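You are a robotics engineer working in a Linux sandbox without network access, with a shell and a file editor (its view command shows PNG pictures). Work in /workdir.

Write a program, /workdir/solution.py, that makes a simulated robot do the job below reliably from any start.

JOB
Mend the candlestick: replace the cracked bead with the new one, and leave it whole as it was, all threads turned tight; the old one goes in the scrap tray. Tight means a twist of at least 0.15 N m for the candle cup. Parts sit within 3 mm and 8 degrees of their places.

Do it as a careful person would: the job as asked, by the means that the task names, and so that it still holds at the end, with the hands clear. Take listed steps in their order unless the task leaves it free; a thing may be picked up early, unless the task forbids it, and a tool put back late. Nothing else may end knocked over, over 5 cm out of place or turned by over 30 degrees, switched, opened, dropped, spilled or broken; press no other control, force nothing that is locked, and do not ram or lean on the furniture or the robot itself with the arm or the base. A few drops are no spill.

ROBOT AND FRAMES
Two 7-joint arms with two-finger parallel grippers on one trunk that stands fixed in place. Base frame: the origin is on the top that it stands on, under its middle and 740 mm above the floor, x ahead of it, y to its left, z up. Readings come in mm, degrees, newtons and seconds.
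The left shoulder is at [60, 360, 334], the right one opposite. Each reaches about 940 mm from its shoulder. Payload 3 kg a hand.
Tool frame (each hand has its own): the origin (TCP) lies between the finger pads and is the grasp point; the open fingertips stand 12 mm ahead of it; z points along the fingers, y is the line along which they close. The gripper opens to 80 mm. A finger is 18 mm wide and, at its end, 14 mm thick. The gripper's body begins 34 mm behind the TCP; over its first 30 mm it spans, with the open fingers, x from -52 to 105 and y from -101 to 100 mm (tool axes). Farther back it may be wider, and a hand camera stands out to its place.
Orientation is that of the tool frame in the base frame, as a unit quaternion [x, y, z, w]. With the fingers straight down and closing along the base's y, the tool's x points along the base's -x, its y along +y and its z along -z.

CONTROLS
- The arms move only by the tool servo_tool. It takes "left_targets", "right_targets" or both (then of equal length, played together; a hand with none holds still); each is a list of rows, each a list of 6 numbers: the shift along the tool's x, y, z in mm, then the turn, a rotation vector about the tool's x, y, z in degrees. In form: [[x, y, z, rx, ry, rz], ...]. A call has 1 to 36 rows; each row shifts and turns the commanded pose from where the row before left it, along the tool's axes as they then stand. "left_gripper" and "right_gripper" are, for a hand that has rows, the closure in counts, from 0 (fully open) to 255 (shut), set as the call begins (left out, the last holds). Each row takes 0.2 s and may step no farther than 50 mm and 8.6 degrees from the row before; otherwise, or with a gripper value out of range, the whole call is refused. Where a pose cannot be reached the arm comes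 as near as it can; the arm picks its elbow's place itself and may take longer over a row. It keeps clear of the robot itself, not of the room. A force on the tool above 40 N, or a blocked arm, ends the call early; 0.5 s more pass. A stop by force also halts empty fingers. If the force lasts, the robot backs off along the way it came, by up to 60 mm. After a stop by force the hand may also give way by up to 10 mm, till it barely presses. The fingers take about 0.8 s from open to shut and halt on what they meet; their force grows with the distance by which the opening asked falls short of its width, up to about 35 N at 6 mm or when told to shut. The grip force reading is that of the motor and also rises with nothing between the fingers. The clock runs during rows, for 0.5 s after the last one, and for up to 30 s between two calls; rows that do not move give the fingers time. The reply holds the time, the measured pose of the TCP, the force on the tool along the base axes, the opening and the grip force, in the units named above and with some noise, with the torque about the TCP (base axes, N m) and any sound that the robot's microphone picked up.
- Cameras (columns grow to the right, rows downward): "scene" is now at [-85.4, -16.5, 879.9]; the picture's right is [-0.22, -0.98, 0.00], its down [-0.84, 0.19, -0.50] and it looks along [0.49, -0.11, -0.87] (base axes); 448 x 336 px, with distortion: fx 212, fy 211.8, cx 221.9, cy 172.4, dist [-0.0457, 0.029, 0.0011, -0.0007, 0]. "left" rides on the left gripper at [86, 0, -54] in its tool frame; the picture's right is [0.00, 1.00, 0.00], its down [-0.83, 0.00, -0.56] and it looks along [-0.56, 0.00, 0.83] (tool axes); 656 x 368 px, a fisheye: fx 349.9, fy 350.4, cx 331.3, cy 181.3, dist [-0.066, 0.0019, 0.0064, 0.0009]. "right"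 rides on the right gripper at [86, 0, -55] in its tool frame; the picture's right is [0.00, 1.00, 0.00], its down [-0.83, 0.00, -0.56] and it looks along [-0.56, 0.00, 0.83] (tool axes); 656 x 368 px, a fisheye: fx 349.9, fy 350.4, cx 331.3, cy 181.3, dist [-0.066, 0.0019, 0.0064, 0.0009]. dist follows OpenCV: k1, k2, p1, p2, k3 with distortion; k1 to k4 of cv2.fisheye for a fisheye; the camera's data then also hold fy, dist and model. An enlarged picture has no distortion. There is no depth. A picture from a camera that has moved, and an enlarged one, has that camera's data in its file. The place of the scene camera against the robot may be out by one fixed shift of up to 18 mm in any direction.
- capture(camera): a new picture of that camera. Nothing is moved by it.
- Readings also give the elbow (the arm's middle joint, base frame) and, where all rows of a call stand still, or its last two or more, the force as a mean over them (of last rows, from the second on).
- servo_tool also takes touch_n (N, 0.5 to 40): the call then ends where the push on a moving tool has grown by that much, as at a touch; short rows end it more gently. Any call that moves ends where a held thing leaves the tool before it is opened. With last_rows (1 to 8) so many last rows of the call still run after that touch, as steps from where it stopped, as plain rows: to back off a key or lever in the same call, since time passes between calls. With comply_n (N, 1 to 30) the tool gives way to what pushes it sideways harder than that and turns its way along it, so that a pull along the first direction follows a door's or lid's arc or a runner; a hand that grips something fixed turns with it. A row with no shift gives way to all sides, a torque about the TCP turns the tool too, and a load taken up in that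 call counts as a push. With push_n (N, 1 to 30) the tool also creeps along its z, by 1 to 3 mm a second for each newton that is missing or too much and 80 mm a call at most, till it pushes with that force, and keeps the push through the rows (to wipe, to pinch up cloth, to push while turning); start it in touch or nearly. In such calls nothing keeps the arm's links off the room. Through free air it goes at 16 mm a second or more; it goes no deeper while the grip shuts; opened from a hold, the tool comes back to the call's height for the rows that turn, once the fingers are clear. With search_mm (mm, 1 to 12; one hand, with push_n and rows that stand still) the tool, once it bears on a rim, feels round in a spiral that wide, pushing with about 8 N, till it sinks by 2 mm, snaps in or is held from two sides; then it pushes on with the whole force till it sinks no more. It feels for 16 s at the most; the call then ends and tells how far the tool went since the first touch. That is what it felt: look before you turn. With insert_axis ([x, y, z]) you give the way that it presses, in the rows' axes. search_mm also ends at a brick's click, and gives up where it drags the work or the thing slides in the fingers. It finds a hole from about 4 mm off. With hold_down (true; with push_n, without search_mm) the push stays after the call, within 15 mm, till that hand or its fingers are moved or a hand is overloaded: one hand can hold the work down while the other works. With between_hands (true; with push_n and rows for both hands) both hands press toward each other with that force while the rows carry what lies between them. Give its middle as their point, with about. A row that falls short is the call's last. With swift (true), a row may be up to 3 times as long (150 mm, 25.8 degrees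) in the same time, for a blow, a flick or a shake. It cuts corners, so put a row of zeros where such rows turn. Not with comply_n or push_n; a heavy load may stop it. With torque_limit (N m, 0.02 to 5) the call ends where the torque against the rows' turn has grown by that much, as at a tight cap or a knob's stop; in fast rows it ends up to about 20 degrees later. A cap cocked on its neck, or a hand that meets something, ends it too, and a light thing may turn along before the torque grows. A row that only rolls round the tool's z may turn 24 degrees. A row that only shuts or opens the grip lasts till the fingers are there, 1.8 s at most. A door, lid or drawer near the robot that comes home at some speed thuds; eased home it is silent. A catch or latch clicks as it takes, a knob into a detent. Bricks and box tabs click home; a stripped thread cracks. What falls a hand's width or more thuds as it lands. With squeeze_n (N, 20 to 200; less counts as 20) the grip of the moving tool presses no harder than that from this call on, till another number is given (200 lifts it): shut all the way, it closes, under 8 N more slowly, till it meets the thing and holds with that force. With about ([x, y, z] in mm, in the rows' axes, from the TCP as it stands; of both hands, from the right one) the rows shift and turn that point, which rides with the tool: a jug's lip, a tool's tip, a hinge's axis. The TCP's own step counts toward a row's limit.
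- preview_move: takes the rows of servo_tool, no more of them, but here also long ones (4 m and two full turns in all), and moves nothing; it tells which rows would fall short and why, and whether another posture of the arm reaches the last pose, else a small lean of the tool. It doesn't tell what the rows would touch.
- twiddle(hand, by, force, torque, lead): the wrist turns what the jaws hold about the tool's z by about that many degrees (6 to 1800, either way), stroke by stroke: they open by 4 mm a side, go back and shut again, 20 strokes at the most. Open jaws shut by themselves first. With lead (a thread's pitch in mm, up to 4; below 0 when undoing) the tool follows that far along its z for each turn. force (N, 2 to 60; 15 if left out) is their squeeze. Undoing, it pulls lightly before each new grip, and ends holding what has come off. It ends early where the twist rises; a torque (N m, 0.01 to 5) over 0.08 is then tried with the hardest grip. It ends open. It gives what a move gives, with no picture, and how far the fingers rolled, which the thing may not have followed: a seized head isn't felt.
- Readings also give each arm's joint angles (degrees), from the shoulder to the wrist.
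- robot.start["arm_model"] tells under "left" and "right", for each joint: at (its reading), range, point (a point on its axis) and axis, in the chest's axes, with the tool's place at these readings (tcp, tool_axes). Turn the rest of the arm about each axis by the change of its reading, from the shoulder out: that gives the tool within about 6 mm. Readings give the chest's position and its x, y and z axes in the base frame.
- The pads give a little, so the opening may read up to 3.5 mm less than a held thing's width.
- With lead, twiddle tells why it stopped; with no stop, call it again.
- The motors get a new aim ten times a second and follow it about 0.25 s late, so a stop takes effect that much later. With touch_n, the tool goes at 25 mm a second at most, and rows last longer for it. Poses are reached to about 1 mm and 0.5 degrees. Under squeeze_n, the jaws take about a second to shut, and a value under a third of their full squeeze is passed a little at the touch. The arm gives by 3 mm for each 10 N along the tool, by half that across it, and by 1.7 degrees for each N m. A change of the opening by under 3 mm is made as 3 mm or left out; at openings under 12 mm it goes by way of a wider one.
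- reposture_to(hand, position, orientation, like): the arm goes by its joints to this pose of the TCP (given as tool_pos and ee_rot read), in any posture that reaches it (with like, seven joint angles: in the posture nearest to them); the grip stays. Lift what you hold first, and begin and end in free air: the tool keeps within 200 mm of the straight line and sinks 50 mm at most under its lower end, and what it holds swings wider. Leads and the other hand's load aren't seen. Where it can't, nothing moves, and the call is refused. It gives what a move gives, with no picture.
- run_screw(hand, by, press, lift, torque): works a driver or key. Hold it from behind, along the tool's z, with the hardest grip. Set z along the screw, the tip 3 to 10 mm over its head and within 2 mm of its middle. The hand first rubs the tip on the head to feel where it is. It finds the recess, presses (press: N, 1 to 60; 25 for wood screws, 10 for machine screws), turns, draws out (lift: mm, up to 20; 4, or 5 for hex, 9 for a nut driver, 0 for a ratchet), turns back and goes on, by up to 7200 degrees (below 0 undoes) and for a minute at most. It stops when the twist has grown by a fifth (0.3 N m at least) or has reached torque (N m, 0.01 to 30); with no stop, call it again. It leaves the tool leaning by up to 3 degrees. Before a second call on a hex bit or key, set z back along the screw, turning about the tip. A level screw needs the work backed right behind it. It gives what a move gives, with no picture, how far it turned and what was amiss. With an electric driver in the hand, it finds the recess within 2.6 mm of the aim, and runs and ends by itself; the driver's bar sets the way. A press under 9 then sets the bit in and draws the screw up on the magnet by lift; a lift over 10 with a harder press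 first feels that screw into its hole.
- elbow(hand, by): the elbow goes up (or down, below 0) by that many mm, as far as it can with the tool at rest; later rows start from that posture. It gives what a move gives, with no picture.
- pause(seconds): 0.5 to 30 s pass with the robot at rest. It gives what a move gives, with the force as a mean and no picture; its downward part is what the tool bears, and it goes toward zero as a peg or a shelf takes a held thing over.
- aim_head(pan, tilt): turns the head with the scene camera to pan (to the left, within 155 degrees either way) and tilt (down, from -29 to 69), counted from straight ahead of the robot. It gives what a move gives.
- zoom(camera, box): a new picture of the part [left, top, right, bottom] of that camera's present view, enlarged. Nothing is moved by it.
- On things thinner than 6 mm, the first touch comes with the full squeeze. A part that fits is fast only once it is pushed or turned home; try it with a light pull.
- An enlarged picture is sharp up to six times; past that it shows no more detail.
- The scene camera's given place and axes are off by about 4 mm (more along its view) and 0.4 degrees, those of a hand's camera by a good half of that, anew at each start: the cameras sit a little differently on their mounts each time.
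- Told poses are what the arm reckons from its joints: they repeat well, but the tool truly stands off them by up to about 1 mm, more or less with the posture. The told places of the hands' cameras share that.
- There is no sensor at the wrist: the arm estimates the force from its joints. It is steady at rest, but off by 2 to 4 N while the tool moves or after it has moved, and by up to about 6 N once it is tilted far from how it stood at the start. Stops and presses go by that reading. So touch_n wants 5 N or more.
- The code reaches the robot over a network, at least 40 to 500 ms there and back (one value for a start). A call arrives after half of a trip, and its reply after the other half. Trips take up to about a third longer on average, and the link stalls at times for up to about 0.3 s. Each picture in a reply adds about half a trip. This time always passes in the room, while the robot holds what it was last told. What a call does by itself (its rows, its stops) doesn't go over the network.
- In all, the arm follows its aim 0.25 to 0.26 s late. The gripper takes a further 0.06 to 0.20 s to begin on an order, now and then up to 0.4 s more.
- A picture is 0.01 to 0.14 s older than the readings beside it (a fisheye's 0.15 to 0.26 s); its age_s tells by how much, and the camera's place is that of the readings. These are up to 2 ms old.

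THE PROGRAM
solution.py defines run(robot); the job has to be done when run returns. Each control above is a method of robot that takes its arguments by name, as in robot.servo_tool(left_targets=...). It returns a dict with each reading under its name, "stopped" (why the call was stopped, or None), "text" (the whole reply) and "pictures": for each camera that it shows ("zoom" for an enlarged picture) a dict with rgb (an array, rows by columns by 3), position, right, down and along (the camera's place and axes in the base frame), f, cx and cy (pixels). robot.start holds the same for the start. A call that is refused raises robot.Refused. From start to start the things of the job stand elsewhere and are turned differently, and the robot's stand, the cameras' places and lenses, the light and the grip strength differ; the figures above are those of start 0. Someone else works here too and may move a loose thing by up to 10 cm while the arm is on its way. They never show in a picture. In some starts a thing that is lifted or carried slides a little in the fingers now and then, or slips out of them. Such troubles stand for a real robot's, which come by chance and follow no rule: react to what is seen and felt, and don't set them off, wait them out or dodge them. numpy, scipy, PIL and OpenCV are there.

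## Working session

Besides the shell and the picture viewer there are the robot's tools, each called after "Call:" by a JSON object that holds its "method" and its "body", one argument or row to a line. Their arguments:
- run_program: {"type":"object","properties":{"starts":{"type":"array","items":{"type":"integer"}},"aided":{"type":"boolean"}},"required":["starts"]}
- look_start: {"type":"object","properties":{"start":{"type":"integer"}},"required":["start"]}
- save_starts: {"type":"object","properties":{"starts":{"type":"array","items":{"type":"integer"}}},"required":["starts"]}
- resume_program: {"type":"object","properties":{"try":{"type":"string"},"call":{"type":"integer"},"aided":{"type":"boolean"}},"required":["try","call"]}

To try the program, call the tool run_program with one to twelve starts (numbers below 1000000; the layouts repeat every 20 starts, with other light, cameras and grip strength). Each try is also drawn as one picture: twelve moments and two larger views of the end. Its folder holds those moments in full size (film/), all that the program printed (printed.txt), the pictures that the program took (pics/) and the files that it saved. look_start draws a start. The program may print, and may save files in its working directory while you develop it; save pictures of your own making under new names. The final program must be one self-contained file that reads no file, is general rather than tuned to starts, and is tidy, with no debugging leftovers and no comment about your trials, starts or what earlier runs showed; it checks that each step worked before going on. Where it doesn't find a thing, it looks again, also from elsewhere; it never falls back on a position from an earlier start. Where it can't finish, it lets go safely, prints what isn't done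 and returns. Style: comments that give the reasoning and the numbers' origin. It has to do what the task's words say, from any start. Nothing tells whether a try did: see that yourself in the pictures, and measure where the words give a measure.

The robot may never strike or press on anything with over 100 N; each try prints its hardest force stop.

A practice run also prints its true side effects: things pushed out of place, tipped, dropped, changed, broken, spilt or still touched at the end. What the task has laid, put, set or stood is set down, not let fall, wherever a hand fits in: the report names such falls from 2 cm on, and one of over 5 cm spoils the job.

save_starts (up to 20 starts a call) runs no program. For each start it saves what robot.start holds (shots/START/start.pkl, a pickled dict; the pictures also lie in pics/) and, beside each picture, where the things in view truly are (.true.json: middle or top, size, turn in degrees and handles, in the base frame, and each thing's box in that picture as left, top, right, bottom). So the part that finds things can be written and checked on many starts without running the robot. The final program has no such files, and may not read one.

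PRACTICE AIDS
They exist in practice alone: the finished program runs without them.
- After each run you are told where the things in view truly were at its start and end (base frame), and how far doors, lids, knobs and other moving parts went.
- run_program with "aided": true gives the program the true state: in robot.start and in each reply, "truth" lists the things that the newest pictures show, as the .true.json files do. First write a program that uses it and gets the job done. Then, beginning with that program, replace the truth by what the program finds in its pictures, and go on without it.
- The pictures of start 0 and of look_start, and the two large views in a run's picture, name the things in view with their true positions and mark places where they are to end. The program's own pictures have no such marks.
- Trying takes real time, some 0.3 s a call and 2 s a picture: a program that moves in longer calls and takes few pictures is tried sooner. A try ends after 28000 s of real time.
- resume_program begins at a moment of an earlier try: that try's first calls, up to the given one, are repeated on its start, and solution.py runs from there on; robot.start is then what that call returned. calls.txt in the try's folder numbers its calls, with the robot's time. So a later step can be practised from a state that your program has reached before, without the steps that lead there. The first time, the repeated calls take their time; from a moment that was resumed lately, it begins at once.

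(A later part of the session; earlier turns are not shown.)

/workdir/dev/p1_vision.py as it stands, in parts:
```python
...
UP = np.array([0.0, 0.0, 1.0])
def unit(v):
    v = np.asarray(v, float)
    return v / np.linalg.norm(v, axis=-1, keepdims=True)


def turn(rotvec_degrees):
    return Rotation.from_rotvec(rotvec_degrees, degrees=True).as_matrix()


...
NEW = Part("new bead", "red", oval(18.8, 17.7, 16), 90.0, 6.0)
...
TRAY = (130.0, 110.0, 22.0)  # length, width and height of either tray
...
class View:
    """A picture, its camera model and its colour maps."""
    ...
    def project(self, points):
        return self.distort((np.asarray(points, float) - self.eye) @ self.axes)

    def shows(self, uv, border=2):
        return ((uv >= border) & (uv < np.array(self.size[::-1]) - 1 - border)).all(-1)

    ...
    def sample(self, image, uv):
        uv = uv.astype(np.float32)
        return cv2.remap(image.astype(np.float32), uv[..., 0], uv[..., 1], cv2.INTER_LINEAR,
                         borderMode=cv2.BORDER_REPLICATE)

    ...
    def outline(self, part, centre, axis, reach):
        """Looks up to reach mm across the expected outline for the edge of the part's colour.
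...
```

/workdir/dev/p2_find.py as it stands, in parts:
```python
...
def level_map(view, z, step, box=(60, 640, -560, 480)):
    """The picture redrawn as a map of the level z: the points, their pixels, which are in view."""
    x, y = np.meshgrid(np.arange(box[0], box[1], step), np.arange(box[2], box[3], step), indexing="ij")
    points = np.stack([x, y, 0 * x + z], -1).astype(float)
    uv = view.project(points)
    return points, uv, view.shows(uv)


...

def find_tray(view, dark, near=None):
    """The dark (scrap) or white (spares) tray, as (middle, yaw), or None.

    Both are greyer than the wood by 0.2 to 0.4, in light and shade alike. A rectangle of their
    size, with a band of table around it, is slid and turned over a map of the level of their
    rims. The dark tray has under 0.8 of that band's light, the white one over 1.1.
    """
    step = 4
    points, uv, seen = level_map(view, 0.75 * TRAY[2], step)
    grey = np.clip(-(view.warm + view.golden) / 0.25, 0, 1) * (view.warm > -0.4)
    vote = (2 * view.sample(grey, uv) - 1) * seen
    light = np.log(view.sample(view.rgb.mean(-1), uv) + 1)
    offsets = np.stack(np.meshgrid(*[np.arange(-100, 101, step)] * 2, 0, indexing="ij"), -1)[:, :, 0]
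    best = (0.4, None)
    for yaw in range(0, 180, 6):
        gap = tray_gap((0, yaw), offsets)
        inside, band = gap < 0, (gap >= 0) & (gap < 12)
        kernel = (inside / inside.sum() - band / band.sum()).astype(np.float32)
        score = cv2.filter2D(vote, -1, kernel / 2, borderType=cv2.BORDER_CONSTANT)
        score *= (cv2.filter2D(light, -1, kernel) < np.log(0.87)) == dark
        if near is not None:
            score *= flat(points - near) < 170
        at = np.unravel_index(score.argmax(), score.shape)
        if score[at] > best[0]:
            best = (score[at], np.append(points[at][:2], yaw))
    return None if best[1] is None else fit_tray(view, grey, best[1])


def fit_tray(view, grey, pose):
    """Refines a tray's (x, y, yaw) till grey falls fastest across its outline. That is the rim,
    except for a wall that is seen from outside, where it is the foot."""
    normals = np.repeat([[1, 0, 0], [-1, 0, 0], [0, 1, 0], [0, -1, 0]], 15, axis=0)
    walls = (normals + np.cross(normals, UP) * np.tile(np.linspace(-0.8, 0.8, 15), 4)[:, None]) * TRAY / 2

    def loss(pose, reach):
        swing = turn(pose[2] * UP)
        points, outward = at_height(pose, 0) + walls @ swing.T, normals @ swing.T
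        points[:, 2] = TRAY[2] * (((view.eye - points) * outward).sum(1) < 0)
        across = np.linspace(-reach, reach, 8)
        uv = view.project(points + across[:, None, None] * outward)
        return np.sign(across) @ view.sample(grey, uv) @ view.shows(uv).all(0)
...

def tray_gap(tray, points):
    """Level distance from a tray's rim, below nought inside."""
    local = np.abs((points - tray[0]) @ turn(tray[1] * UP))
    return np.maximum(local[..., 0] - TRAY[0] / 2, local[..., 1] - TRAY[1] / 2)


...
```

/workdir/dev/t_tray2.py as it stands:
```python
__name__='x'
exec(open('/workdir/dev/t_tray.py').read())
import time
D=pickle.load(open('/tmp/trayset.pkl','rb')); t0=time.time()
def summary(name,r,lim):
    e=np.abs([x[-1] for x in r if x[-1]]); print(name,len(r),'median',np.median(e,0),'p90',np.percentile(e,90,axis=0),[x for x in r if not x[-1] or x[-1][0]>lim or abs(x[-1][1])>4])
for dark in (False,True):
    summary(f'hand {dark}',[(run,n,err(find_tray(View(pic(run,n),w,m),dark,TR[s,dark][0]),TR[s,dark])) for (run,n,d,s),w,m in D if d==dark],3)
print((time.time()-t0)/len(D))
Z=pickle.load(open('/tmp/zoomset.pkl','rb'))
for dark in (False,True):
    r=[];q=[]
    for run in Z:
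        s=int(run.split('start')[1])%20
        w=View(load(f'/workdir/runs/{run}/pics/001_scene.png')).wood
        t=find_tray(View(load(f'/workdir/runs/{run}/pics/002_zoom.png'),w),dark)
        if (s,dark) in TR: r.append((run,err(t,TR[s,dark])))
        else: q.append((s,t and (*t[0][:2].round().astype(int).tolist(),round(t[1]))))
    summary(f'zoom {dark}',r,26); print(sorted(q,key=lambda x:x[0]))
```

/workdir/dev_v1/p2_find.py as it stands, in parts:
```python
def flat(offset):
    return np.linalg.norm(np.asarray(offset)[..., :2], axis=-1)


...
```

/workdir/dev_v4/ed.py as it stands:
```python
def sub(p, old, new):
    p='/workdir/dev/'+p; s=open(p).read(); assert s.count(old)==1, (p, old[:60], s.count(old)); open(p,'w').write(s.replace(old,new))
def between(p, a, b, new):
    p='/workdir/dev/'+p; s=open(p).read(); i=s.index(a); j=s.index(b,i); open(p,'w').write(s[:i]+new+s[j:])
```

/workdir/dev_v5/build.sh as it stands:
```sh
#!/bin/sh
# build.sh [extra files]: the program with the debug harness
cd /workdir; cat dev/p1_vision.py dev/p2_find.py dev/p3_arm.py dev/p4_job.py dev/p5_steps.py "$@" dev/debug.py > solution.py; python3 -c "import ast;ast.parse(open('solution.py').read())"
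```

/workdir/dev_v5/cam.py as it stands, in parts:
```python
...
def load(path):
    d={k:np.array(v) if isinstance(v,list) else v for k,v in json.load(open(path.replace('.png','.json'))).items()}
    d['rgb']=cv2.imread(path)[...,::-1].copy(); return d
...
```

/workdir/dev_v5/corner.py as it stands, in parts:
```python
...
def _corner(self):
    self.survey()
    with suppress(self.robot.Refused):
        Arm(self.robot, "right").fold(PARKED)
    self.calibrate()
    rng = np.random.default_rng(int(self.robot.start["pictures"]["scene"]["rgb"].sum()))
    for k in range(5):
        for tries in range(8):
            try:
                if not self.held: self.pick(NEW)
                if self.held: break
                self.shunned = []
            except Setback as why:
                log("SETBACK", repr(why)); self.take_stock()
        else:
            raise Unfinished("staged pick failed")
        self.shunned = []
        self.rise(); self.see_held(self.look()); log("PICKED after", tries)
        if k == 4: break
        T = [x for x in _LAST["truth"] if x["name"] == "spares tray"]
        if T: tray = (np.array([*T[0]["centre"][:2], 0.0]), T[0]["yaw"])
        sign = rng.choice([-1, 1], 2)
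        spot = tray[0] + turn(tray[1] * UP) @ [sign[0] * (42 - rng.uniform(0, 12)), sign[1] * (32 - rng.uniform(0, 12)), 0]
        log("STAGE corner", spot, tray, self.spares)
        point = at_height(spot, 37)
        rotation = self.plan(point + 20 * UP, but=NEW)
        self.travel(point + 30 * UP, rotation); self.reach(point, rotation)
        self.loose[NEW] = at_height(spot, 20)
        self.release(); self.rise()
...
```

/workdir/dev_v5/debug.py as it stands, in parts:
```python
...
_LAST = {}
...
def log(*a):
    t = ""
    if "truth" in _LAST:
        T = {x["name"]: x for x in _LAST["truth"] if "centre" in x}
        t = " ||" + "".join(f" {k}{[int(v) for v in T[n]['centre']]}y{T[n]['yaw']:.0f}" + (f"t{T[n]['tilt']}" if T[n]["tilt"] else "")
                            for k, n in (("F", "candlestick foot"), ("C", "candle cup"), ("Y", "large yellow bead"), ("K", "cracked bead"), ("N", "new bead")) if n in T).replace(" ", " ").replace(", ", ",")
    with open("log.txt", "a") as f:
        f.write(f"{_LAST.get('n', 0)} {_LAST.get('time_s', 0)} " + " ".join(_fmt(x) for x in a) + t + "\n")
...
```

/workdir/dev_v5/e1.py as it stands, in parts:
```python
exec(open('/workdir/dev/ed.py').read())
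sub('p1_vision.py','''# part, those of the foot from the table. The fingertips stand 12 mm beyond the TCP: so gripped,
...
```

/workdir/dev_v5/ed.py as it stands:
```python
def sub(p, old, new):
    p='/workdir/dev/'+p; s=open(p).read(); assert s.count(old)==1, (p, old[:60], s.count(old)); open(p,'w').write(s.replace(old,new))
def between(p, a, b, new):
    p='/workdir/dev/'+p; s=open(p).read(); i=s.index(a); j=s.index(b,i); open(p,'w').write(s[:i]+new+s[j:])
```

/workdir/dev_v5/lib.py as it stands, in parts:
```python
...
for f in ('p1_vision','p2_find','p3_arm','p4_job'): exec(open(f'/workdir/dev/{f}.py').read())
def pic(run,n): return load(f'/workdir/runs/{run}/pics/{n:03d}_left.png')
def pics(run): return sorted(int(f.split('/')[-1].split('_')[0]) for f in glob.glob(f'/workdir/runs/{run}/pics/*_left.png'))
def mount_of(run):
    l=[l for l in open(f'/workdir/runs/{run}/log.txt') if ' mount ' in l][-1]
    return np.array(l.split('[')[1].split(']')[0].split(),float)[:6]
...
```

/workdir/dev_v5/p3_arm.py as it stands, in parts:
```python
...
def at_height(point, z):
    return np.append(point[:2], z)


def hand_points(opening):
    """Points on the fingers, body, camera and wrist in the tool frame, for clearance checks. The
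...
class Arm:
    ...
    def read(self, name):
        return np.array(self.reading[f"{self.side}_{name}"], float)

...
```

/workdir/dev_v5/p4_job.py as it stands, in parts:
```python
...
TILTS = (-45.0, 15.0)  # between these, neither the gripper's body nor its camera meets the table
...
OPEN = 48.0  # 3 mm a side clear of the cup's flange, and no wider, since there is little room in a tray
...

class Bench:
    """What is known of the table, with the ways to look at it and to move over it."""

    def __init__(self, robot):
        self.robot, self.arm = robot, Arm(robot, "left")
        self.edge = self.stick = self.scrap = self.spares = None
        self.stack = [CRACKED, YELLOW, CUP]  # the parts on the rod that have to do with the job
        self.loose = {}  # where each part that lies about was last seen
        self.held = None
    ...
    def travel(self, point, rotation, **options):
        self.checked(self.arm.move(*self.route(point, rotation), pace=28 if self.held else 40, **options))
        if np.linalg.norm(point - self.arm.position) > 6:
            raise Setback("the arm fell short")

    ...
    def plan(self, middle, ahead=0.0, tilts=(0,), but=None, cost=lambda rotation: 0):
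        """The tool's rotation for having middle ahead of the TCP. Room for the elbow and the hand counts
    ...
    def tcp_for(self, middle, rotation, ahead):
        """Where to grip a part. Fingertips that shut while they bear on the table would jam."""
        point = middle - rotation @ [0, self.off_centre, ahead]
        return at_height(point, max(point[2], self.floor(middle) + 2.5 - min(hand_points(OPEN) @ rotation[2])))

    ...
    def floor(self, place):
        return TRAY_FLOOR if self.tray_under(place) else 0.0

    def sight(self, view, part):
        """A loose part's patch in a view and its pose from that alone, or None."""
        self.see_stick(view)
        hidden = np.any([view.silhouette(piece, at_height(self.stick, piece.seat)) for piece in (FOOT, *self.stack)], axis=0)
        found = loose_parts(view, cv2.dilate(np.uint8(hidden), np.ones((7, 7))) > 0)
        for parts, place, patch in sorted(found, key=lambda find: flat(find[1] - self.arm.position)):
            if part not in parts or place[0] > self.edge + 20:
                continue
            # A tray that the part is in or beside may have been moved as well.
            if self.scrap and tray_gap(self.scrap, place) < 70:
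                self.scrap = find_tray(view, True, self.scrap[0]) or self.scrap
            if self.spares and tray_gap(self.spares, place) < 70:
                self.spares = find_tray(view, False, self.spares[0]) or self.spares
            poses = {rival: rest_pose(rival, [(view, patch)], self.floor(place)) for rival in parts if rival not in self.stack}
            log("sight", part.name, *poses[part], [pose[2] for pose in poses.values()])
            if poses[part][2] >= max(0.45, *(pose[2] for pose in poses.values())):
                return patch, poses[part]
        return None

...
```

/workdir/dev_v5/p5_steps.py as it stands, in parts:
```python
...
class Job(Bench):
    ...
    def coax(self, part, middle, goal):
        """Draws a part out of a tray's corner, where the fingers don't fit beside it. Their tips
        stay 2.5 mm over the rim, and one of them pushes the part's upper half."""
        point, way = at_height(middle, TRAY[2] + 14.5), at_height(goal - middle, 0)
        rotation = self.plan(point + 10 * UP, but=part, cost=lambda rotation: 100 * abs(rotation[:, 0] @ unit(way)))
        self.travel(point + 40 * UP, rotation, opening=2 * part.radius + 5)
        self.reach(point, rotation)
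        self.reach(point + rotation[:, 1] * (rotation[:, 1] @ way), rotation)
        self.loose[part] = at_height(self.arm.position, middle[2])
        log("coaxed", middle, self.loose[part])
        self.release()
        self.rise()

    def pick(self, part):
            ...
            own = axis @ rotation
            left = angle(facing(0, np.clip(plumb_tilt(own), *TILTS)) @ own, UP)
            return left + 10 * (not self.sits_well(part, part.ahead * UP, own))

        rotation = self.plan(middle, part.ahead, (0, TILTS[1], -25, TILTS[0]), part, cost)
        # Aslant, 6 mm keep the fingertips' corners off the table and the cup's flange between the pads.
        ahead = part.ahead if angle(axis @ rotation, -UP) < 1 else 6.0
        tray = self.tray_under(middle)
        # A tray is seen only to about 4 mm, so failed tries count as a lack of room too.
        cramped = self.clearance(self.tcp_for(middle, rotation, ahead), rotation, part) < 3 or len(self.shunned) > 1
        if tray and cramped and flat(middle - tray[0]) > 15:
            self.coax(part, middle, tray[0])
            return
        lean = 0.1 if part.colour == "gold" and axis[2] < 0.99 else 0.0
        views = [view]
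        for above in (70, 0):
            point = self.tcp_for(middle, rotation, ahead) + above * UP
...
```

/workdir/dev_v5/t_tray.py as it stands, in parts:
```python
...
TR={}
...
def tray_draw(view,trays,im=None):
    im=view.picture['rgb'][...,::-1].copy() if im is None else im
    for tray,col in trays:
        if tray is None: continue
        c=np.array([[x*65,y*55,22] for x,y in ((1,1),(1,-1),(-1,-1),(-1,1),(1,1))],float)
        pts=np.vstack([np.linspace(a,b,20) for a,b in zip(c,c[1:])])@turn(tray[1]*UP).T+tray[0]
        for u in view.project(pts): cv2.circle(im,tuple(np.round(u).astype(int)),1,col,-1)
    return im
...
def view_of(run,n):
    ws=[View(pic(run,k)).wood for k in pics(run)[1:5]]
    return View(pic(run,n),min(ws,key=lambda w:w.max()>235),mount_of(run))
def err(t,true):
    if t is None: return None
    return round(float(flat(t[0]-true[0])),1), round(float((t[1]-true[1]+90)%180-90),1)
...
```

View /tmp/o.png

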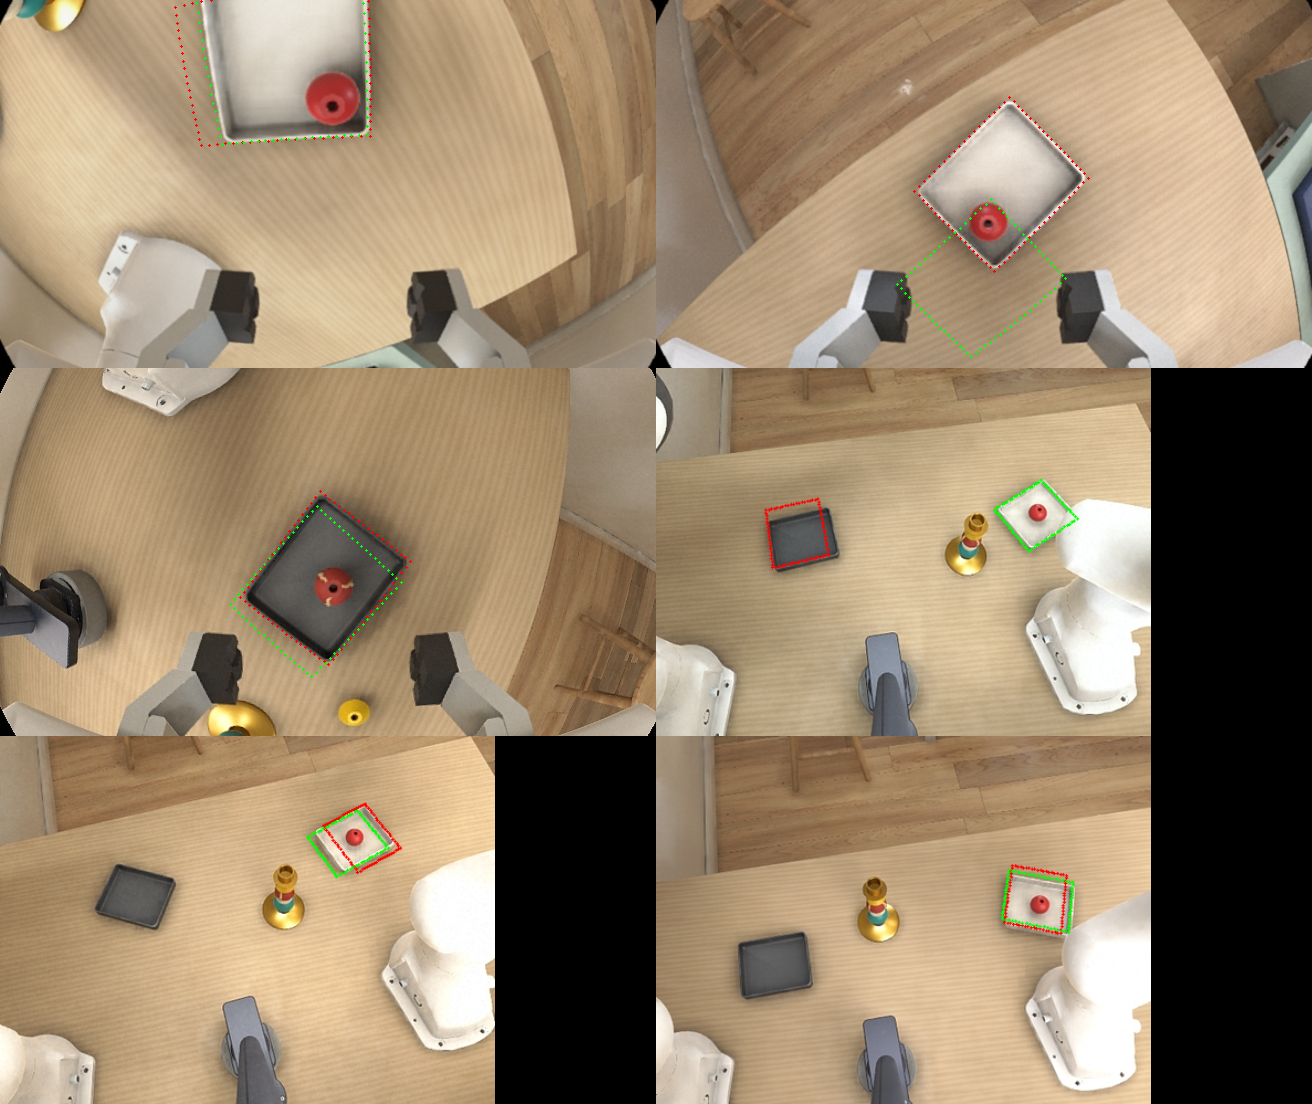

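```bash
cd /workdir; cat > /tmp/e.py <<'E'
exec(open('/workdir/dev/ed.py').read())
between('p2_find.py','def find_tray(','def tray_gap(','''def find_tray(view, dark, near=None):
    """The dark (scrap) or white (spares) tray, as (middle, yaw), or None.

    Both are greyer than the wood by 0.2 to 0.4, in light and shade alike. A rectangle of their
    size, with a band of table around it, is slid and turned over a map of the level of their
    rims. The dark tray has under 0.8 of that band's light, the white one over 1.1.
    """
    step, yaws = 4, range(0, 180, 6)
    points, uv, seen = level_map(view, 0.75 * TRAY[2], step)
    grey = np.clip(-(view.warm + view.golden) / 0.25, 0, 1) * (view.warm > -0.4)
    vote = (view.sample(grey, uv) - 0.5) * seen
    light = np.log(view.sample(view.rgb.mean(-1), uv) + 1)
    offsets = np.stack(np.meshgrid(*[np.arange(-100, 101, step)] * 2, 0, indexing="ij"), -1)[:, :, 0]
    gaps = np.array([tray_gap((0, yaw), offsets) for yaw in yaws])
    kernels = [np.float32(inside / inside.sum() - band / band.sum()) for inside, band in zip(gaps < 0, abs(gaps - 6) <= 6)]
    scores = np.array([cv2.filter2D(vote, -1, kernel, borderType=cv2.BORDER_CONSTANT) for kernel in kernels])
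    score = scores.max(0)
    peaks = np.argwhere((score > 0.4) & (score == cv2.dilate(score, np.ones((31, 31)))))
    for at in sorted(map(tuple, peaks), key=lambda at: -score[at]):
        best = scores[:, at[0], at[1]].argmax()
        if (cv2.filter2D(light, -1, kernels[best])[at] < np.log(0.87)) == dark and (near is None or flat(points[at] - near) < 170):
            # Seen aslant or cut off, length and width are easily taken for each other.
            return min((fit_tray(view, grey, [*points[at][:2], yaws[best] + more]) for more in (0, 90)), key=lambda fit: fit[1])[0]
    return None


def fit_tray(view, grey, pose):
    """Refines a tray's (x, y, yaw) till grey falls fastest across its outline. That is the rim, except
    for a wall that is seen from outside, where it is the foot. Returns the tray and the loss."""
    normals = np.repeat([[1, 0, 0], [-1, 0, 0], [0, 1, 0], [0, -1, 0]], 15, axis=0)
    walls = (normals + np.cross(normals, UP) * np.tile(np.linspace(-0.8, 0.8, 15), 4)[:, None]) * TRAY / 2

    def loss(pose, reach):
        swing = turn(pose[2] * UP)
        points, outward = at_height(pose, 0) + walls @ swing.T, normals @ swing.T
        points[:, 2] = TRAY[2] * (((view.eye - points) * outward).sum(1) < 0)
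        across = np.linspace(-reach, reach, 8)
        uv = view.project(points + across[:, None, None] * outward)
        return np.sign(across) @ view.sample(grey, uv) @ view.shows(uv).all(0)

    for reach in (16, 4):
        fit = minimize(loss, pose, (reach,), "Nelder-Mead",
                       options={"initial_simplex": pose + reach / 2 * np.eye(4, 3), "xatol": 0.1, "fatol": 0.1})
        pose = fit.x
    return (at_height(pose, 0), pose[2]), fit.fun


''')
E
python3 /tmp/e.py; python3 dev/t_tray2.py; ls runs/021_start107/pics/*_left.png | sed 's/.*\///;s/_left.png//' | tr '\n' ' '; tail -12 runs/021_start107/log.txt | cut -c1-250
```

```text
hand False 52 median [1.  0.3] p90 [1.9  0.59] [('020_start50', 277, (4.1, -0.2)), ('021_start107', 119, (100.4, 1.9))]
hand True 42 median [0.9 0.3] p90 [2.79 0.7 ] [('018_start41', 243, (17.1, 4.6)), ('018_start55', 214, (3.9, -0.4))]
0.11436365766728178
zoom False 52 median [13.85  0.3 ] p90 [20.7  0.7] []
[(0, (307, -311, 119)), (0, (305, -296, 119)), (0, (309, -303, 119)), (0, (305, -295, 119)), (0, (309, -303, 119)), (6, (244, -226, 108)), (6, (251, -227, 109)), (6, (251, -227, 109))]
zoom True 33 median [14.1  0.4] p90 [19.56  0.7 ] []
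[(3, (290, 264, 124)), (3, (293, 265, 124)), (3, (305, 271, 124)), (3, (305, 271, 124)), (4, (214, 180, 91)), (4, (211, 185, 91)), (4, (211, 183, 91)), (4, (211, 183, 91)), (5, (372, 160, 102)), (5, (351, 141, 102)), (5, (368, 134, 102)), (5, (368, 134, 102)), (6, (237, 236, 59)), (6, (243, 239, 59)), (6, (243, 239, 59)), (9, (290, 119, 90)), (9, (312, 112, 89)), (9, (312, 112, 89)), (12, (310, 120, 96)), (12, (314, 126, 96)), (12, (306, 120, 97)), (16, (270, 202, 120)), (16, (270, 202, 120)), (16, (283, 215, 119)), (17, (317, 197, 119)), (17, (321, 197, 119)), (17, (322, 180, 119))]
000 007 011 013 016 018 022 025 028 035 044 048 051 054 061 070 097 119 154 157 180 216 239 275 297 301 309 332 378 400 426 449 494 456 175.6 veto : row 1, 2, 3, 4, 5, 6, 7, 8, 9, 10, 11, 12 (row 1: the arm is stretched; short by 4.0 mm and 8.0 degree || F[285,-95,70]y131 C[285,-95,149]y131 Y[285,-95,118]y131 K[285,-95,90]y131 N[423,-347,20]y77
457 175.6 veto : row 1, 2, 3, 4, 5, 6, 7, 9 (row 1: the arm is stretched; short by 4.0 mm and 6.0 degrees; another post || F[285,-95,70]y131 C[285,-95,149]y131 Y[285,-95,118]y131 K[285,-95,90]y131 N[423,-347,20]y77
458 175.6 veto : row 1, 2, 3, 4, 5, 6, 7, 8, 9, 10, 11 (row 1: the arm is stretched; short by 3.0 mm and 6.0 degrees; a || F[285,-95,70]y131 C[285,-95,149]y131 Y[285,-95,118]y131 K[285,-95,90]y131 N[423,-347,20]y77
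459 175.6 veto : row 6 (row 6: the arm is stretched; short by 8.0 mm and 0.0 degrees; another posture of the arm reache || F[285,-95,70]y131 C[285,-95,149]y131 Y[285,-95,118]y131 K[285,-95,90]y131 N[423,-347,20]y77
460 175.6 veto : row 7 (row 7: the arm is stretched; short by 8.0 mm and 0.0 degrees; another posture of the arm reache || F[285,-95,70]y131 C[285,-95,149]y131 Y[285,-95,118]y131 K[285,-95,90]y131 N[423,-347,20]y77
461 175.6 veto : row 8 (row 8: the arm is stretched; short by 8.0 mm and 0.0 degrees; another posture of the arm reache || F[285,-95,70]y131 C[285,-95,149]y131 Y[285,-95,118]y131 K[285,-95,90]y131 N[423,-347,20]y77
462 175.6 veto : row 6 (row 6: the arm is stretched; short by 8.0 mm and 0.0 degrees; another posture of the arm reache || F[285,-95,70]y131 C[285,-95,149]y131 Y[285,-95,118]y131 K[285,-95,90]y131 N[423,-347,20]y77
463 175.6 veto : row 7 (row 7: the arm is stretched; short by 8.0 mm and 0.0 degrees; another posture of the arm reache || F[285,-95,70]y131 C[285,-95,149]y131 Y[285,-95,118]y131 K[285,-95,90]y131 N[423,-347,20]y77
463 175.6 SETBACK OutOfReach("a place is out of the arm's reach") || F[285,-95,70]y131 C[285,-95,149]y131 Y[285,-95,118]y131 K[285,-95,90]y131 N[423,-347,20]y77
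466 181.9 plan [284.95 -96.85 195.00] 28.39 -15.00 -0.00 [66.40 50.60 6.50 56.70 -40.80 72.40 -84.90] || F[285,-95,70]y131 C[285,-95,149]y131 Y[285,-95,118]y131 K[285,-95,90]y131 N[423,-347,20]y77
468 185.9 on_rod cup [0.02 0.07 148.90] 0.76 || F[285,-95,70]y131 C[285,-95,149]y131 Y[285,-95,118]y131 K[285,-95,90]y131 N[423,-347,20]y77
470 187.6 plan [420.00 0.00 300.00] 47.99 -15.00 -0.00 [54.70 5.30 9.20 134.40 -1.60 40.60 -13.50] || F[285,-95,70]y131 C[285,-95,149]y131 Y[285,-95,118]y131 K[285,-95,90]y131 N[423,-347,20]y77
```

```bash
cd /workdir; cat > /tmp/a.py <<'E'
__name__='x'
exec(open('/workdir/dev/t_tray.py').read())
ims=[]
run='021_start107'
for n in (54,97,119,154,297,449):
    s=7; v=view_of(run,n); t=find_tray(v,False); print(n,t,v.eye.round(),v.picture.get('age_s'))
    im=tray_draw(v,[(t,(0,0,255)),(TR[s,False],(0,255,0))]); cv2.putText(im,str(n),(5,20),0,.6,(0,0,0)); ims.append(im)
cv2.imwrite('/tmp/o.png',np.vstack([np.hstack(ims[i:i+2]) for i in range(0,6,2)]))
E
python3 /tmp/a.py; grep -n "^1[01][0-9]\b" runs/021_start107/calls.txt | cut -c1-200 | grep -v preview | head; head -3 runs/021_start107/calls.txt | cut -c1-300
```

```text
54 (array([ 366.6621715 , -310.62775331,    0.        ]), np.float64(99.37063737080814)) [ 389. -266.  114.] 0.232
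97 (array([ 447.12241098, -384.87814061,    0.        ]), np.float64(102.11854530585737)) [335. -24. 252.] 0.207
119 (array([ 445.17854447, -379.7423096 ,    0.        ]), np.float64(101.9153013251291)) [ 454. -372.  356.] 0.231
154 (array([ 447.84223626, -387.65705212,    0.        ]), np.float64(101.84017792662819)) [335. -25. 251.] 0.233
297 (array([ 445.52756204, -379.79799575,    0.        ]), np.float64(101.99822173960584)) [ 463. -342.  355.] 0.23
449 (array([ 445.31961241, -379.41007441,    0.        ]), np.float64(101.93061306120444)) [ 461. -342.  356.] 0.23
106:106 80.2 s servo_tool
107:107 80.3 s capture
1 0.1 s capture
2 0.2 s zoom
3 3.3 s reposture_to
```

View /tmp/o.png

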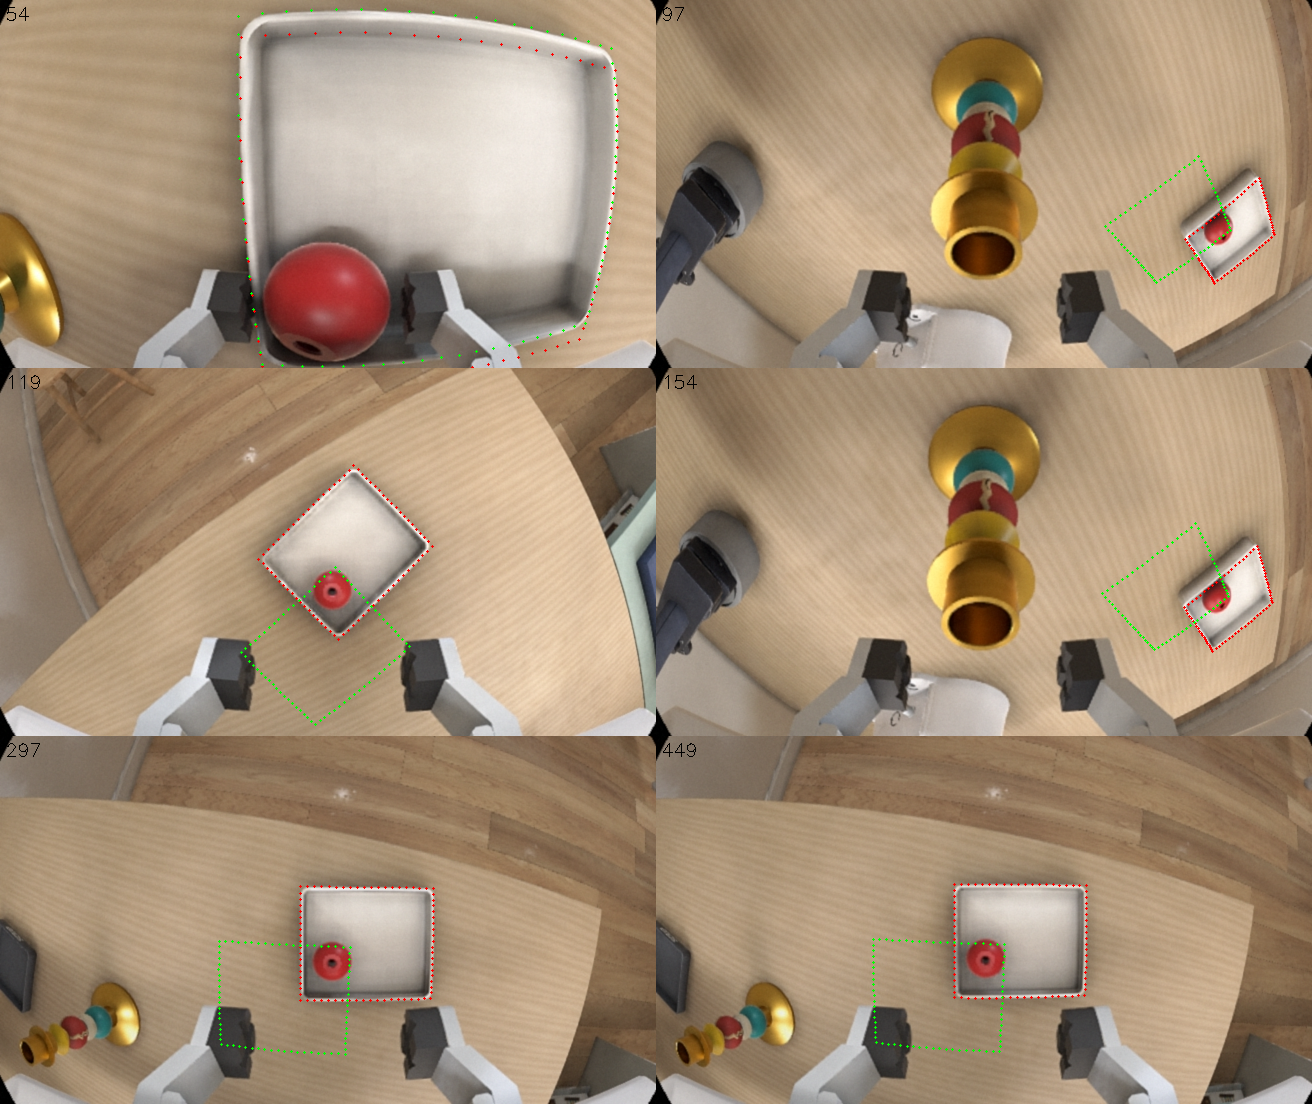

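```bash
cd /workdir
grep " clasp " runs/021_start107/log.txt | sed 's/||.*//'; cat runs/01[6-8]*/log.txt runs/02*/log.txt | sed 's/||.*//' | awk '$3=="pick"{p=$4} $3=="clasp"{ if(p!="") print p, $4; p=""}' | sort | awk '{a[$1]=a[$1]" "$2} END{for(k in a) print k, a[k]}'
cat > /tmp/a.py <<'E'
__name__='x'
exec(open('/workdir/dev/t_tray.py').read())
n_all=0
for run in ('017_start21','017_start19','017_start33','018_start42','018_start47','018_start48','018_start55','020_start50','017_start34'):
    s=int(run.split('start')[1])%20; w=view_of(run,pics(run)[1]).wood; m=mount_of(run); bad=[]
    for n in pics(run)[1::2]:
        v=View(pic(run,n),w,m)
        for dark in (False,True):
            t=find_tray(v,dark); n_all+=t is not None
            if t and flat(t[0]-TR[s,dark][0])>15: bad.append((n,dark,t[0][:2].round().tolist(),err(t,TR[s,dark])[0],int(v.eye[2])))
    print(run,bad)
print(n_all)
E
time python3 /tmp/a.py
```

```text
28 28.2 clasp 35.60 
50 57.1 clasp 39.90 
new  35.20 35.20 35.30 35.30 35.40 35.40 35.40 35.50 35.50 35.50 35.50 35.50 35.50 35.50 35.50 35.60 35.60 35.60 35.60 35.60 35.60 35.60 35.70 35.70 35.70 35.80 35.80 35.90 37.00 37.40 37.40 37.40 37.60 37.60 37.70 37.70 37.80 37.80 37.90 37.90 38.10 38.10 38.10 38.10 38.10 38.10 38.10 38.20 38.20 38.20 38.20 38.40 38.40 38.40 38.40 38.40 39.90
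yellow  31.60 31.70 31.80 31.80 31.80 31.90 31.90 31.90 31.90 31.90 31.90 31.90 31.90 32.00 32.20 33.00 33.60 33.70 33.80 33.80 33.80 33.90 33.90 33.90 33.90 33.90 34.00 34.10 34.10 34.20 34.20 34.20 34.20 34.40 34.40 34.50 44.00
cup  26.20 26.40 26.40 26.40 26.40 26.40 26.40 26.40 26.50 26.50 26.50 26.60 26.60 26.60 26.70 26.80 26.90 27.00 27.00 27.00 27.10 27.10 27.10 27.20 27.20 27.20 27.20 27.20 27.20 27.20 27.20 27.30 27.30 27.30 27.30 27.30 27.30 27.30 27.30 39.00 40.90 41.00
cracked  36.40
017_start21 [(7, False, [413.0, -472.0], 197.6, 251), (7, True, [605.0, -44.0], 356.8, 251), (13, False, [252.0, -508.0], 205.1, 251), (18, False, [326.0, 352.0], 661.5, 217), (18, True, [304.0, 111.0], 19.8, 217), (27, False, [334.0, 364.0], 673.6, 216), (27, True, [305.0, 113.0], 19.5, 216), (59, False, [332.0, 367.0], 677.0, 219), (59, True, [302.0, 112.0], 17.6, 219), (81, False, [333.0, 373.0], 683.2, 221), (81, True, [303.0, 112.0], 18.3, 221), (102, False, [333.0, 361.0], 670.7, 222), (102, True, [303.0, 113.0], 17.8, 222), (124, False, [554.0, -67.0], 349.8, 225), (139, False, [586.0, -79.0], 366.3, 228), (176, False, [531.0, 383.0], 729.1, 252), (229, False, [344.0, 102.0], 413.2, 164), (236, False, [532.0, 380.0], 726.9, 251), (294, False, [333.0, 416.0], 725.5, 252), (310, True, [385.0, 168.0], 104.7, 222), (331, True, [387.0, 168.0], 106.2, 220), (351, True, [400.0, 167.0], 117.3, 219), (371, True, [382.0, 165.0], 100.2, 218)]
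017_start19 [(7, False, [351.0, 186.0], 531.6, 249), (7, True, [608.0, -65.0], 351.7, 249), (19, False, [326.0, 345.0], 688.1, 248), (25, False, [327.0, 351.0], 693.8, 248), (145, False, [555.0, -91.0], 372.8, 249), (157, False, [482.0, 417.0], 785.3, 249), (163, True, [539.0, -99.0], 335.5, 231), (307, False, [330.0, 346.0], 688.8, 249), (307, True, [297.0, 207.0], 69.0, 249), (324, True, [413.0, 142.0], 67.6, 219), (345, True, [412.0, 142.0], 66.6, 218), (366, True, [410.0, 140.0], 66.8, 216), (433, True, [397.0, 139.0], 58.5, 213)]
017_start33 [(7, True, [410.0, -500.0], 696.0, 255), (19, False, [386.0, 331.0], 663.1, 256), (19, True, [334.0, 161.0], 31.5, 256), (26, False, [390.0, 339.0], 670.8, 255), (26, True, [336.0, 167.0], 25.1, 255), (76, True, [338.0, 163.0], 29.5, 224), (124, False, [589.0, 110.0], 501.3, 229), (139, False, [583.0, 101.0], 490.3, 230), (154, False, [588.0, 113.0], 503.1, 233), (182, False, [565.0, 115.0], 494.6, 236), (193, False, [521.0, 410.0], 760.1, 255), (211, False, [70.0, -319.0], 281.5, 358), (223, False, [462.0, 337.0], 677.6, 359), (255, False, [606.0, 391.0], 765.2, 254), (285, False, [365.0, -336.0], 15.0, 161), (314, False, [384.0, 347.0], 679.2, 255), (314, True, [335.0, 170.0], 22.8, 255), (330, True, [331.0, 164.0], 29.4, 226)]
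018_start42 [(7, True, [562.0, -127.0], 453.0, 249), (14, False, [575.0, -301.0], 243.4, 248), (19, False, [312.0, 426.0], 660.9, 248), (25, False, [309.0, 417.0], 651.9, 248), (47, False, [305.0, 362.0], 597.5, 215), (101, False, [312.0, 387.0], 622.1, 218), (123, False, [305.0, 370.0], 605.1, 219), (123, True, [248.0, 214.0], 24.9, 219), (138, False, [309.0, 367.0], 601.8, 220), (160, False, [466.0, 416.0], 661.6, 249), (189, False, [556.0, -85.0], 262.0, 248), (189, True, [390.0, -422.0], 631.8, 248), (239, True, [502.0, -523.0], 761.3, 248), (286, False, [517.0, -115.0], 212.7, 213), (286, True, [348.0, -252.0], 456.0, 213), (296, True, [393.0, -434.0], 643.8, 248), (317, True, [466.0, -389.0], 622.8, 248), (359, False, [313.0, 419.0], 653.9, 248)]
018_start47 [(7, True, [578.0, -191.0], 456.2, 254), (19, False, [353.0, 369.0], 678.7, 254), (25, False, [351.0, 352.0], 661.0, 253), (47, False, [355.0, 328.0], 637.3, 219), (73, False, [365.0, 278.0], 586.9, 222), (96, False, [357.0, 327.0], 636.2, 224), (118, False, [358.0, 340.0], 649.0, 224), (134, False, [359.0, 345.0], 653.7, 225), (178, True, [589.0, -31.0], 361.0, 255), (184, False, [72.0, -363.0], 306.7, 357), (204, True, [561.0, -306.0], 539.6, 357)]
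018_start48 [(7, False, [337.0, 146.0], 463.5, 250), (7, True, [561.0, -143.0], 358.3, 250), (14, False, [544.0, -371.0], 199.4, 251), (19, False, [324.0, 348.0], 665.5, 251), (25, False, [325.0, 353.0], 670.3, 250), (47, True, [319.0, 136.0], 30.5, 218), (75, False, [333.0, 335.0], 651.9, 218), (75, True, [315.0, 127.0], 37.9, 218), (98, False, [352.0, 318.0], 635.2, 221), (98, True, [332.0, 135.0], 19.4, 221), (121, False, [350.0, 299.0], 616.1, 222), (121, True, [316.0, 131.0], 34.5, 222), (134, False, [315.0, 134.0], 452.5, 223), (158, False, [462.0, 399.0], 724.6, 250), (165, False, [581.0, -185.0], 263.7, 232), (280, True, [296.0, -508.0], 655.0, 250), (303, True, [559.0, -376.0], 561.9, 251), (309, True, [484.0, -465.0], 625.0, 251), (325, False, [72.0, -359.0], 283.3, 216), (335, True, [540.0, -351.0], 532.4, 251), (341, False, [70.0, -331.0], 282.1, 157), (368, True, [363.0, 94.0], 53.2, 86), (390, False, [274.0, 123.0], 447.2, 225), (401, True, [407.0, 104.0], 72.3, 222), (422, True, [405.0, 104.0], 70.8, 220), (443, True, [408.0, 105.0], 71.9, 219), (462, True, [406.0, 109.0], 68.3, 217), (539, False, [560.0, -71.0], 322.1, 250)]
018_start55 [(13, False, [72.0, -352.0], 261.0, 248), (18, False, [341.0, 341.0], 701.4, 215), (27, False, [342.0, 338.0], 698.5, 216), (59, False, [343.0, 322.0], 682.2, 216), (83, False, [342.0, 342.0], 701.9, 217), (104, False, [345.0, 327.0], 687.0, 219), (118, False, [339.0, 351.0], 711.0, 219), (132, False, [342.0, 326.0], 685.6, 221), (144, False, [394.0, 123.0], 486.6, 248), (156, False, [600.0, -198.0], 312.1, 248), (194, False, [71.0, -365.0], 261.6, 281), (207, False, [540.0, 415.0], 801.9, 249), (214, False, [74.0, -364.0], 259.3, 353), (233, False, [74.0, 365.0], 769.8, 352)]
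020_start50 [(7, False, [580.0, -283.0], 271.7, 247), (15, False, [510.0, -258.0], 205.5, 248), (20, False, [260.0, 381.0], 682.7, 248), (26, False, [245.0, 425.0], 727.6, 247), (48, False, [295.0, 413.0], 713.2, 213), (78, False, [295.0, 417.0], 717.3, 216), (101, False, [298.0, 430.0], 730.0, 217), (125, False, [238.0, 368.0], 672.0, 219), (138, False, [241.0, 373.0], 676.3, 220), (151, False, [337.0, 181.0], 481.4, 248), (162, False, [590.0, -216.0], 293.4, 248), (169, False, [574.0, -162.0], 298.8, 229), (191, False, [583.0, -172.0], 301.8, 247), (203, False, [70.0, 330.0], 674.0, 279), (260, False, [91.0, 306.0], 643.9, 248), (316, False, [93.0, 304.0], 641.8, 248), (323, False, [307.0, -279.0], 21.5, 146), (332, False, [75.0, 359.0], 699.7, 247), (341, True, [322.0, 153.0], 29.4, 159), (348, False, [75.0, 349.0], 689.6, 248), (362, False, [69.0, 330.0], 673.9, 213), (371, False, [66.0, 343.0], 687.5, 247), (392, False, [314.0, -315.0], 16.4, 229), (401, False, [220.0, 263.0], 569.9, 221)]
017_start34 [(7, False, [486.0, -525.0], 260.5, 249), (19, False, [337.0, 407.0], 710.5, 249), (19, True, [308.0, 171.0], 15.9, 249), (24, False, [337.0, 404.0], 707.5, 249), (46, False, [369.0, 321.0], 624.0, 216), (46, True, [323.0, 211.0], 54.0, 216), (74, True, [327.0, 208.0], 54.0, 219), (97, False, [368.0, 324.0], 627.7, 219), (97, True, [324.0, 214.0], 57.3, 219), (119, False, [564.0, 239.0], 583.0, 223), (132, False, [569.0, 242.0], 587.5, 224), (144, False, [570.0, 243.0], 589.1, 227), (161, False, [556.0, 404.0], 736.8, 249), (172, False, [568.0, 254.0], 598.5, 231), (183, False, [570.0, 35.0], 403.1, 249), (297, False, [565.0, 242.0], 586.0, 221), (307, False, [339.0, 400.0], 703.4, 249), (307, True, [310.0, 173.0], 18.5, 249)]
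467
real	1m9.956s
user	1m9.083s
sys	0m0.392s
```

```bash
cd /workdir; cat > /tmp/a.py <<'E'
__name__='x'
exec(open('/workdir/dev/t_tray.py').read())
_f=fit_tray; L=[]
def fit_tray(*a):
    r=_f(*a); L.append(r[1]); return r
def q(v,dark,near=None):
    L.clear(); t=find_tray(v,dark,near); return t,(-min(L)/240 if L else 0)
D=pickle.load(open('/tmp/trayset.pkl','rb'))
for dark in (False,True):
    print('good',dark,np.sort([q(View(pic(run,n),w,m),dark,TR[s,dark][0])[1] for (run,n,d,s),w,m in D if d==dark]).round(2)[[0,1,2,3,4,5,10,20,-1]])
Z=pickle.load(open('/tmp/zoomset.pkl','rb'))
for dark in (False,True):
    print('zoom',dark,np.sort([q(View(load(f'/workdir/runs/{run}/pics/002_zoom.png'),View(load(f'/workdir/runs/{run}/pics/001_scene.png')).wood),dark)[1] for run in Z]).round(2)[[0,1,2,3,4,5,10,20,-1]])
bad=[]
for run in ('017_start21','017_start33','018_start42','018_start47','018_start48','018_start55','020_start50'):
    s=int(run.split('start')[1])%20; w=view_of(run,pics(run)[1]).wood; m=mount_of(run)
    for n in pics(run)[1::2]:
        v=View(pic(run,n),w,m)
        for dark in (False,True):
            t,l=q(v,dark)
            if t and flat(t[0]-TR[s,dark][0])>15: bad.append((round(float(l),2),run,n,dark,err(t,TR[s,dark])[0],int(v.eye[2])))
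print(sorted(bad,reverse=True)[:14])
E
time python3 /tmp/a.py
```

```text
good False [0.35 0.51 0.52 0.53 0.58 0.58 0.63 0.68 0.8 ]
good True [0.47 0.51 0.53 0.54 0.55 0.55 0.62 0.71 0.79]
zoom False [0.37 0.37 0.42 0.44 0.44 0.45 0.46 0.48 0.6 ]
zoom True [0.37 0.41 0.42 0.42 0.43 0.43 0.44 0.46 0.53]
[(0.38, '018_start55', 144, False, 486.6, 248), (0.34, '020_start50', 151, False, 481.4, 248), (0.31, '020_start50', 323, False, 21.5, 146), (0.3, '017_start33', 330, True, 29.4, 226), (0.3, '017_start33', 285, False, 15.0, 161), (0.29, '020_start50', 392, False, 16.4, 229), (0.29, '018_start48', 390, False, 447.2, 225), (0.29, '018_start48', 7, False, 463.5, 250), (0.26, '018_start48', 401, True, 72.3, 222), (0.25, '018_start55', 194, False, 261.6, 281), (0.25, '018_start48', 539, False, 322.1, 250), (0.25, '018_start48', 443, True, 71.9, 219), (0.25, '018_start42', 286, True, 456.0, 213), (0.24, '018_start48', 422, True, 70.8, 220)]
real	1m17.945s
user	1m17.159s
sys	0m0.872s
```

```bash
cd /workdir; cat > /tmp/e.py <<'E'
exec(open('/workdir/dev/ed.py').read())
sub('p2_find.py','''            return min((fit_tray(view, grey, [*points[at][:2], yaws[best] + more]) for more in (0, 90)), key=lambda fit: fit[1])[0]
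''','''            tray, fall = max((fit_tray(view, grey, [*points[at][:2], yaws[best] + more]) for more in (0, 90)),
                             key=lambda fit: fit[1])
            if fall > 0.3:  # about 0.6 for a tray, 0.2 for the robot's own grey parts
                return tray
''')
sub('p2_find.py','''it is the foot. Returns the tray and the loss."""''','''it is the foot. Returns the tray and the mean fall."""''')
sub('p2_find.py','''@ view.shows(uv).all(0)
''','''@ view.shows(uv).all(0) / (4 * len(points))
''')
sub('p2_find.py','"fatol": 0.1}','"fatol": 0.001}')
sub('p2_find.py','pose[2]), fit.fun','pose[2]), -fit.fun')
between('p4_job.py','''            if self.scrap and tray_gap(self.scrap, place) < 70:''','''            poses = {rival''','''            if not self.scrap or tray_gap(self.scrap, place) < 70:
                self.scrap = find_tray(view, True, place) or self.scrap
            if not self.spares or tray_gap(self.spares, place) < 70:
                self.spares = find_tray(view, False, place) or self.spares
            log("trays", self.scrap, self.spares)
''')
between('p5_steps.py','''        point, way = at_height(middle, TRAY[2] + 14.5)''','''        self.travel(point + 40 * UP''','''        way = at_height(goal - middle, 0)
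        rotation = self.plan(at_height(middle, TRAY[2] + 15), 12, (0, TILTS[1], -25), part,
                             lambda rotation: 150 * (1 - abs(rotation[:, 1] @ unit(way))))
        point = at_height(middle - 12 * rotation[:, 2], TRAY[2] + 2.5 + hang(rotation))
''')
sub('p5_steps.py','''        self.loose[part] = at_height(self.arm.position, middle[2])
''','''        self.loose[part] = middle + self.arm.position - point
''')
sub('p5_steps.py','''# A tray is seen only to about 4 mm, so''','''# A tray is seen only to about 2 mm, so''')
sub('p4_job.py','''self.floor(middle) + 2.5 - min(hand_points(OPEN) @ rotation[2])))''','''self.floor(middle) + 2.5 + hang(rotation)))''')
sub('p4_job.py','''class Bench:''','''def hang(rotation):
    """How far the hand's lowest point is below the TCP."""
    return -min(hand_points(OPEN) @ rotation[2])


class Bench:''')
sub('corner.py','''        point = at_height(spot, 37)
        rotation = self.plan(point + 20 * UP, but=NEW)
''','''        try: rotation = self.plan(at_height(spot, 57), 6, (0, 15, -25), but=NEW)
        except OutOfReach: log("STAGE out of reach"); continue
        point = at_height(spot - 6 * rotation[:, 2], 25 + hang(rotation))
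''')
sub('corner.py','''log("PICKED after", tries)''','''log("PICKED after", tries, self.spares, [(x["centre"], x["yaw"]) for x in _LAST["truth"] if x["name"] == "spares tray"])''')
E
python3 /tmp/e.py; python3 dev/t_tray2.py | grep -v "^\[" ; sh dev/build.sh dev/corner.py; python3 - <<'E'
import json,glob,numpy as np
for s in range(20):
    for f in glob.glob(f'/workdir/shots/{s}/pics/*.true.json'):
        d=json.load(open(f)); d=d if isinstance(d,list) else d.get('things',d)
        x=[x for x in d if x['name'] in('new bead','spares tray')]
        if x: print(s,x[0]['centre'][:2],round(np.hypot(x[0]['centre'][0]-60,x[0]['centre'][1]-360)),end='; '); break
E
```

```text
hand False 52 median [0.95 0.3 ] p90 [1.9  0.58] [('020_start50', 277, (4.1, -0.2)), ('021_start107', 119, (100.4, 1.9))]
hand True 42 median [0.9 0.3] p90 [2.79 0.7 ] [('018_start41', 243, (17.1, 4.6)), ('018_start55', 214, (3.9, -0.4))]
0.11784083285230271
zoom False 52 median [13.85  0.3 ] p90 [20.7  0.7] []
zoom True 33 median [14.1  0.4] p90 [19.56  0.7 ] []
0 [300.0, -305.0] 707; 1 [301.0, -309.0] 711; 2 [341.0, -234.0] 657; 3 [323.0, -297.0] 708; 4 [256.0, -348.0] 735; 5 [322.0, -327.0] 735; 6 [237.0, -235.0] 621; 7 [374.0, -309.0] 739; 8 [352.0, -317.0] 737; 9 [296.0, -361.0] 759; 10 [309.0, -300.0] 705; 11 [312.0, -283.0] 691; 12 [288.0, -355.0] 750; 13 [351.0, -331.0] 750; 14 [350.0, -303.0] 724; 15 [333.0, -360.0] 770; 16 [329.0, -274.0] 689; 17 [391.0, -300.0] 738; 18 [325.0, -324.0] 734; 19 [278.0, -341.0] 734; 
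```

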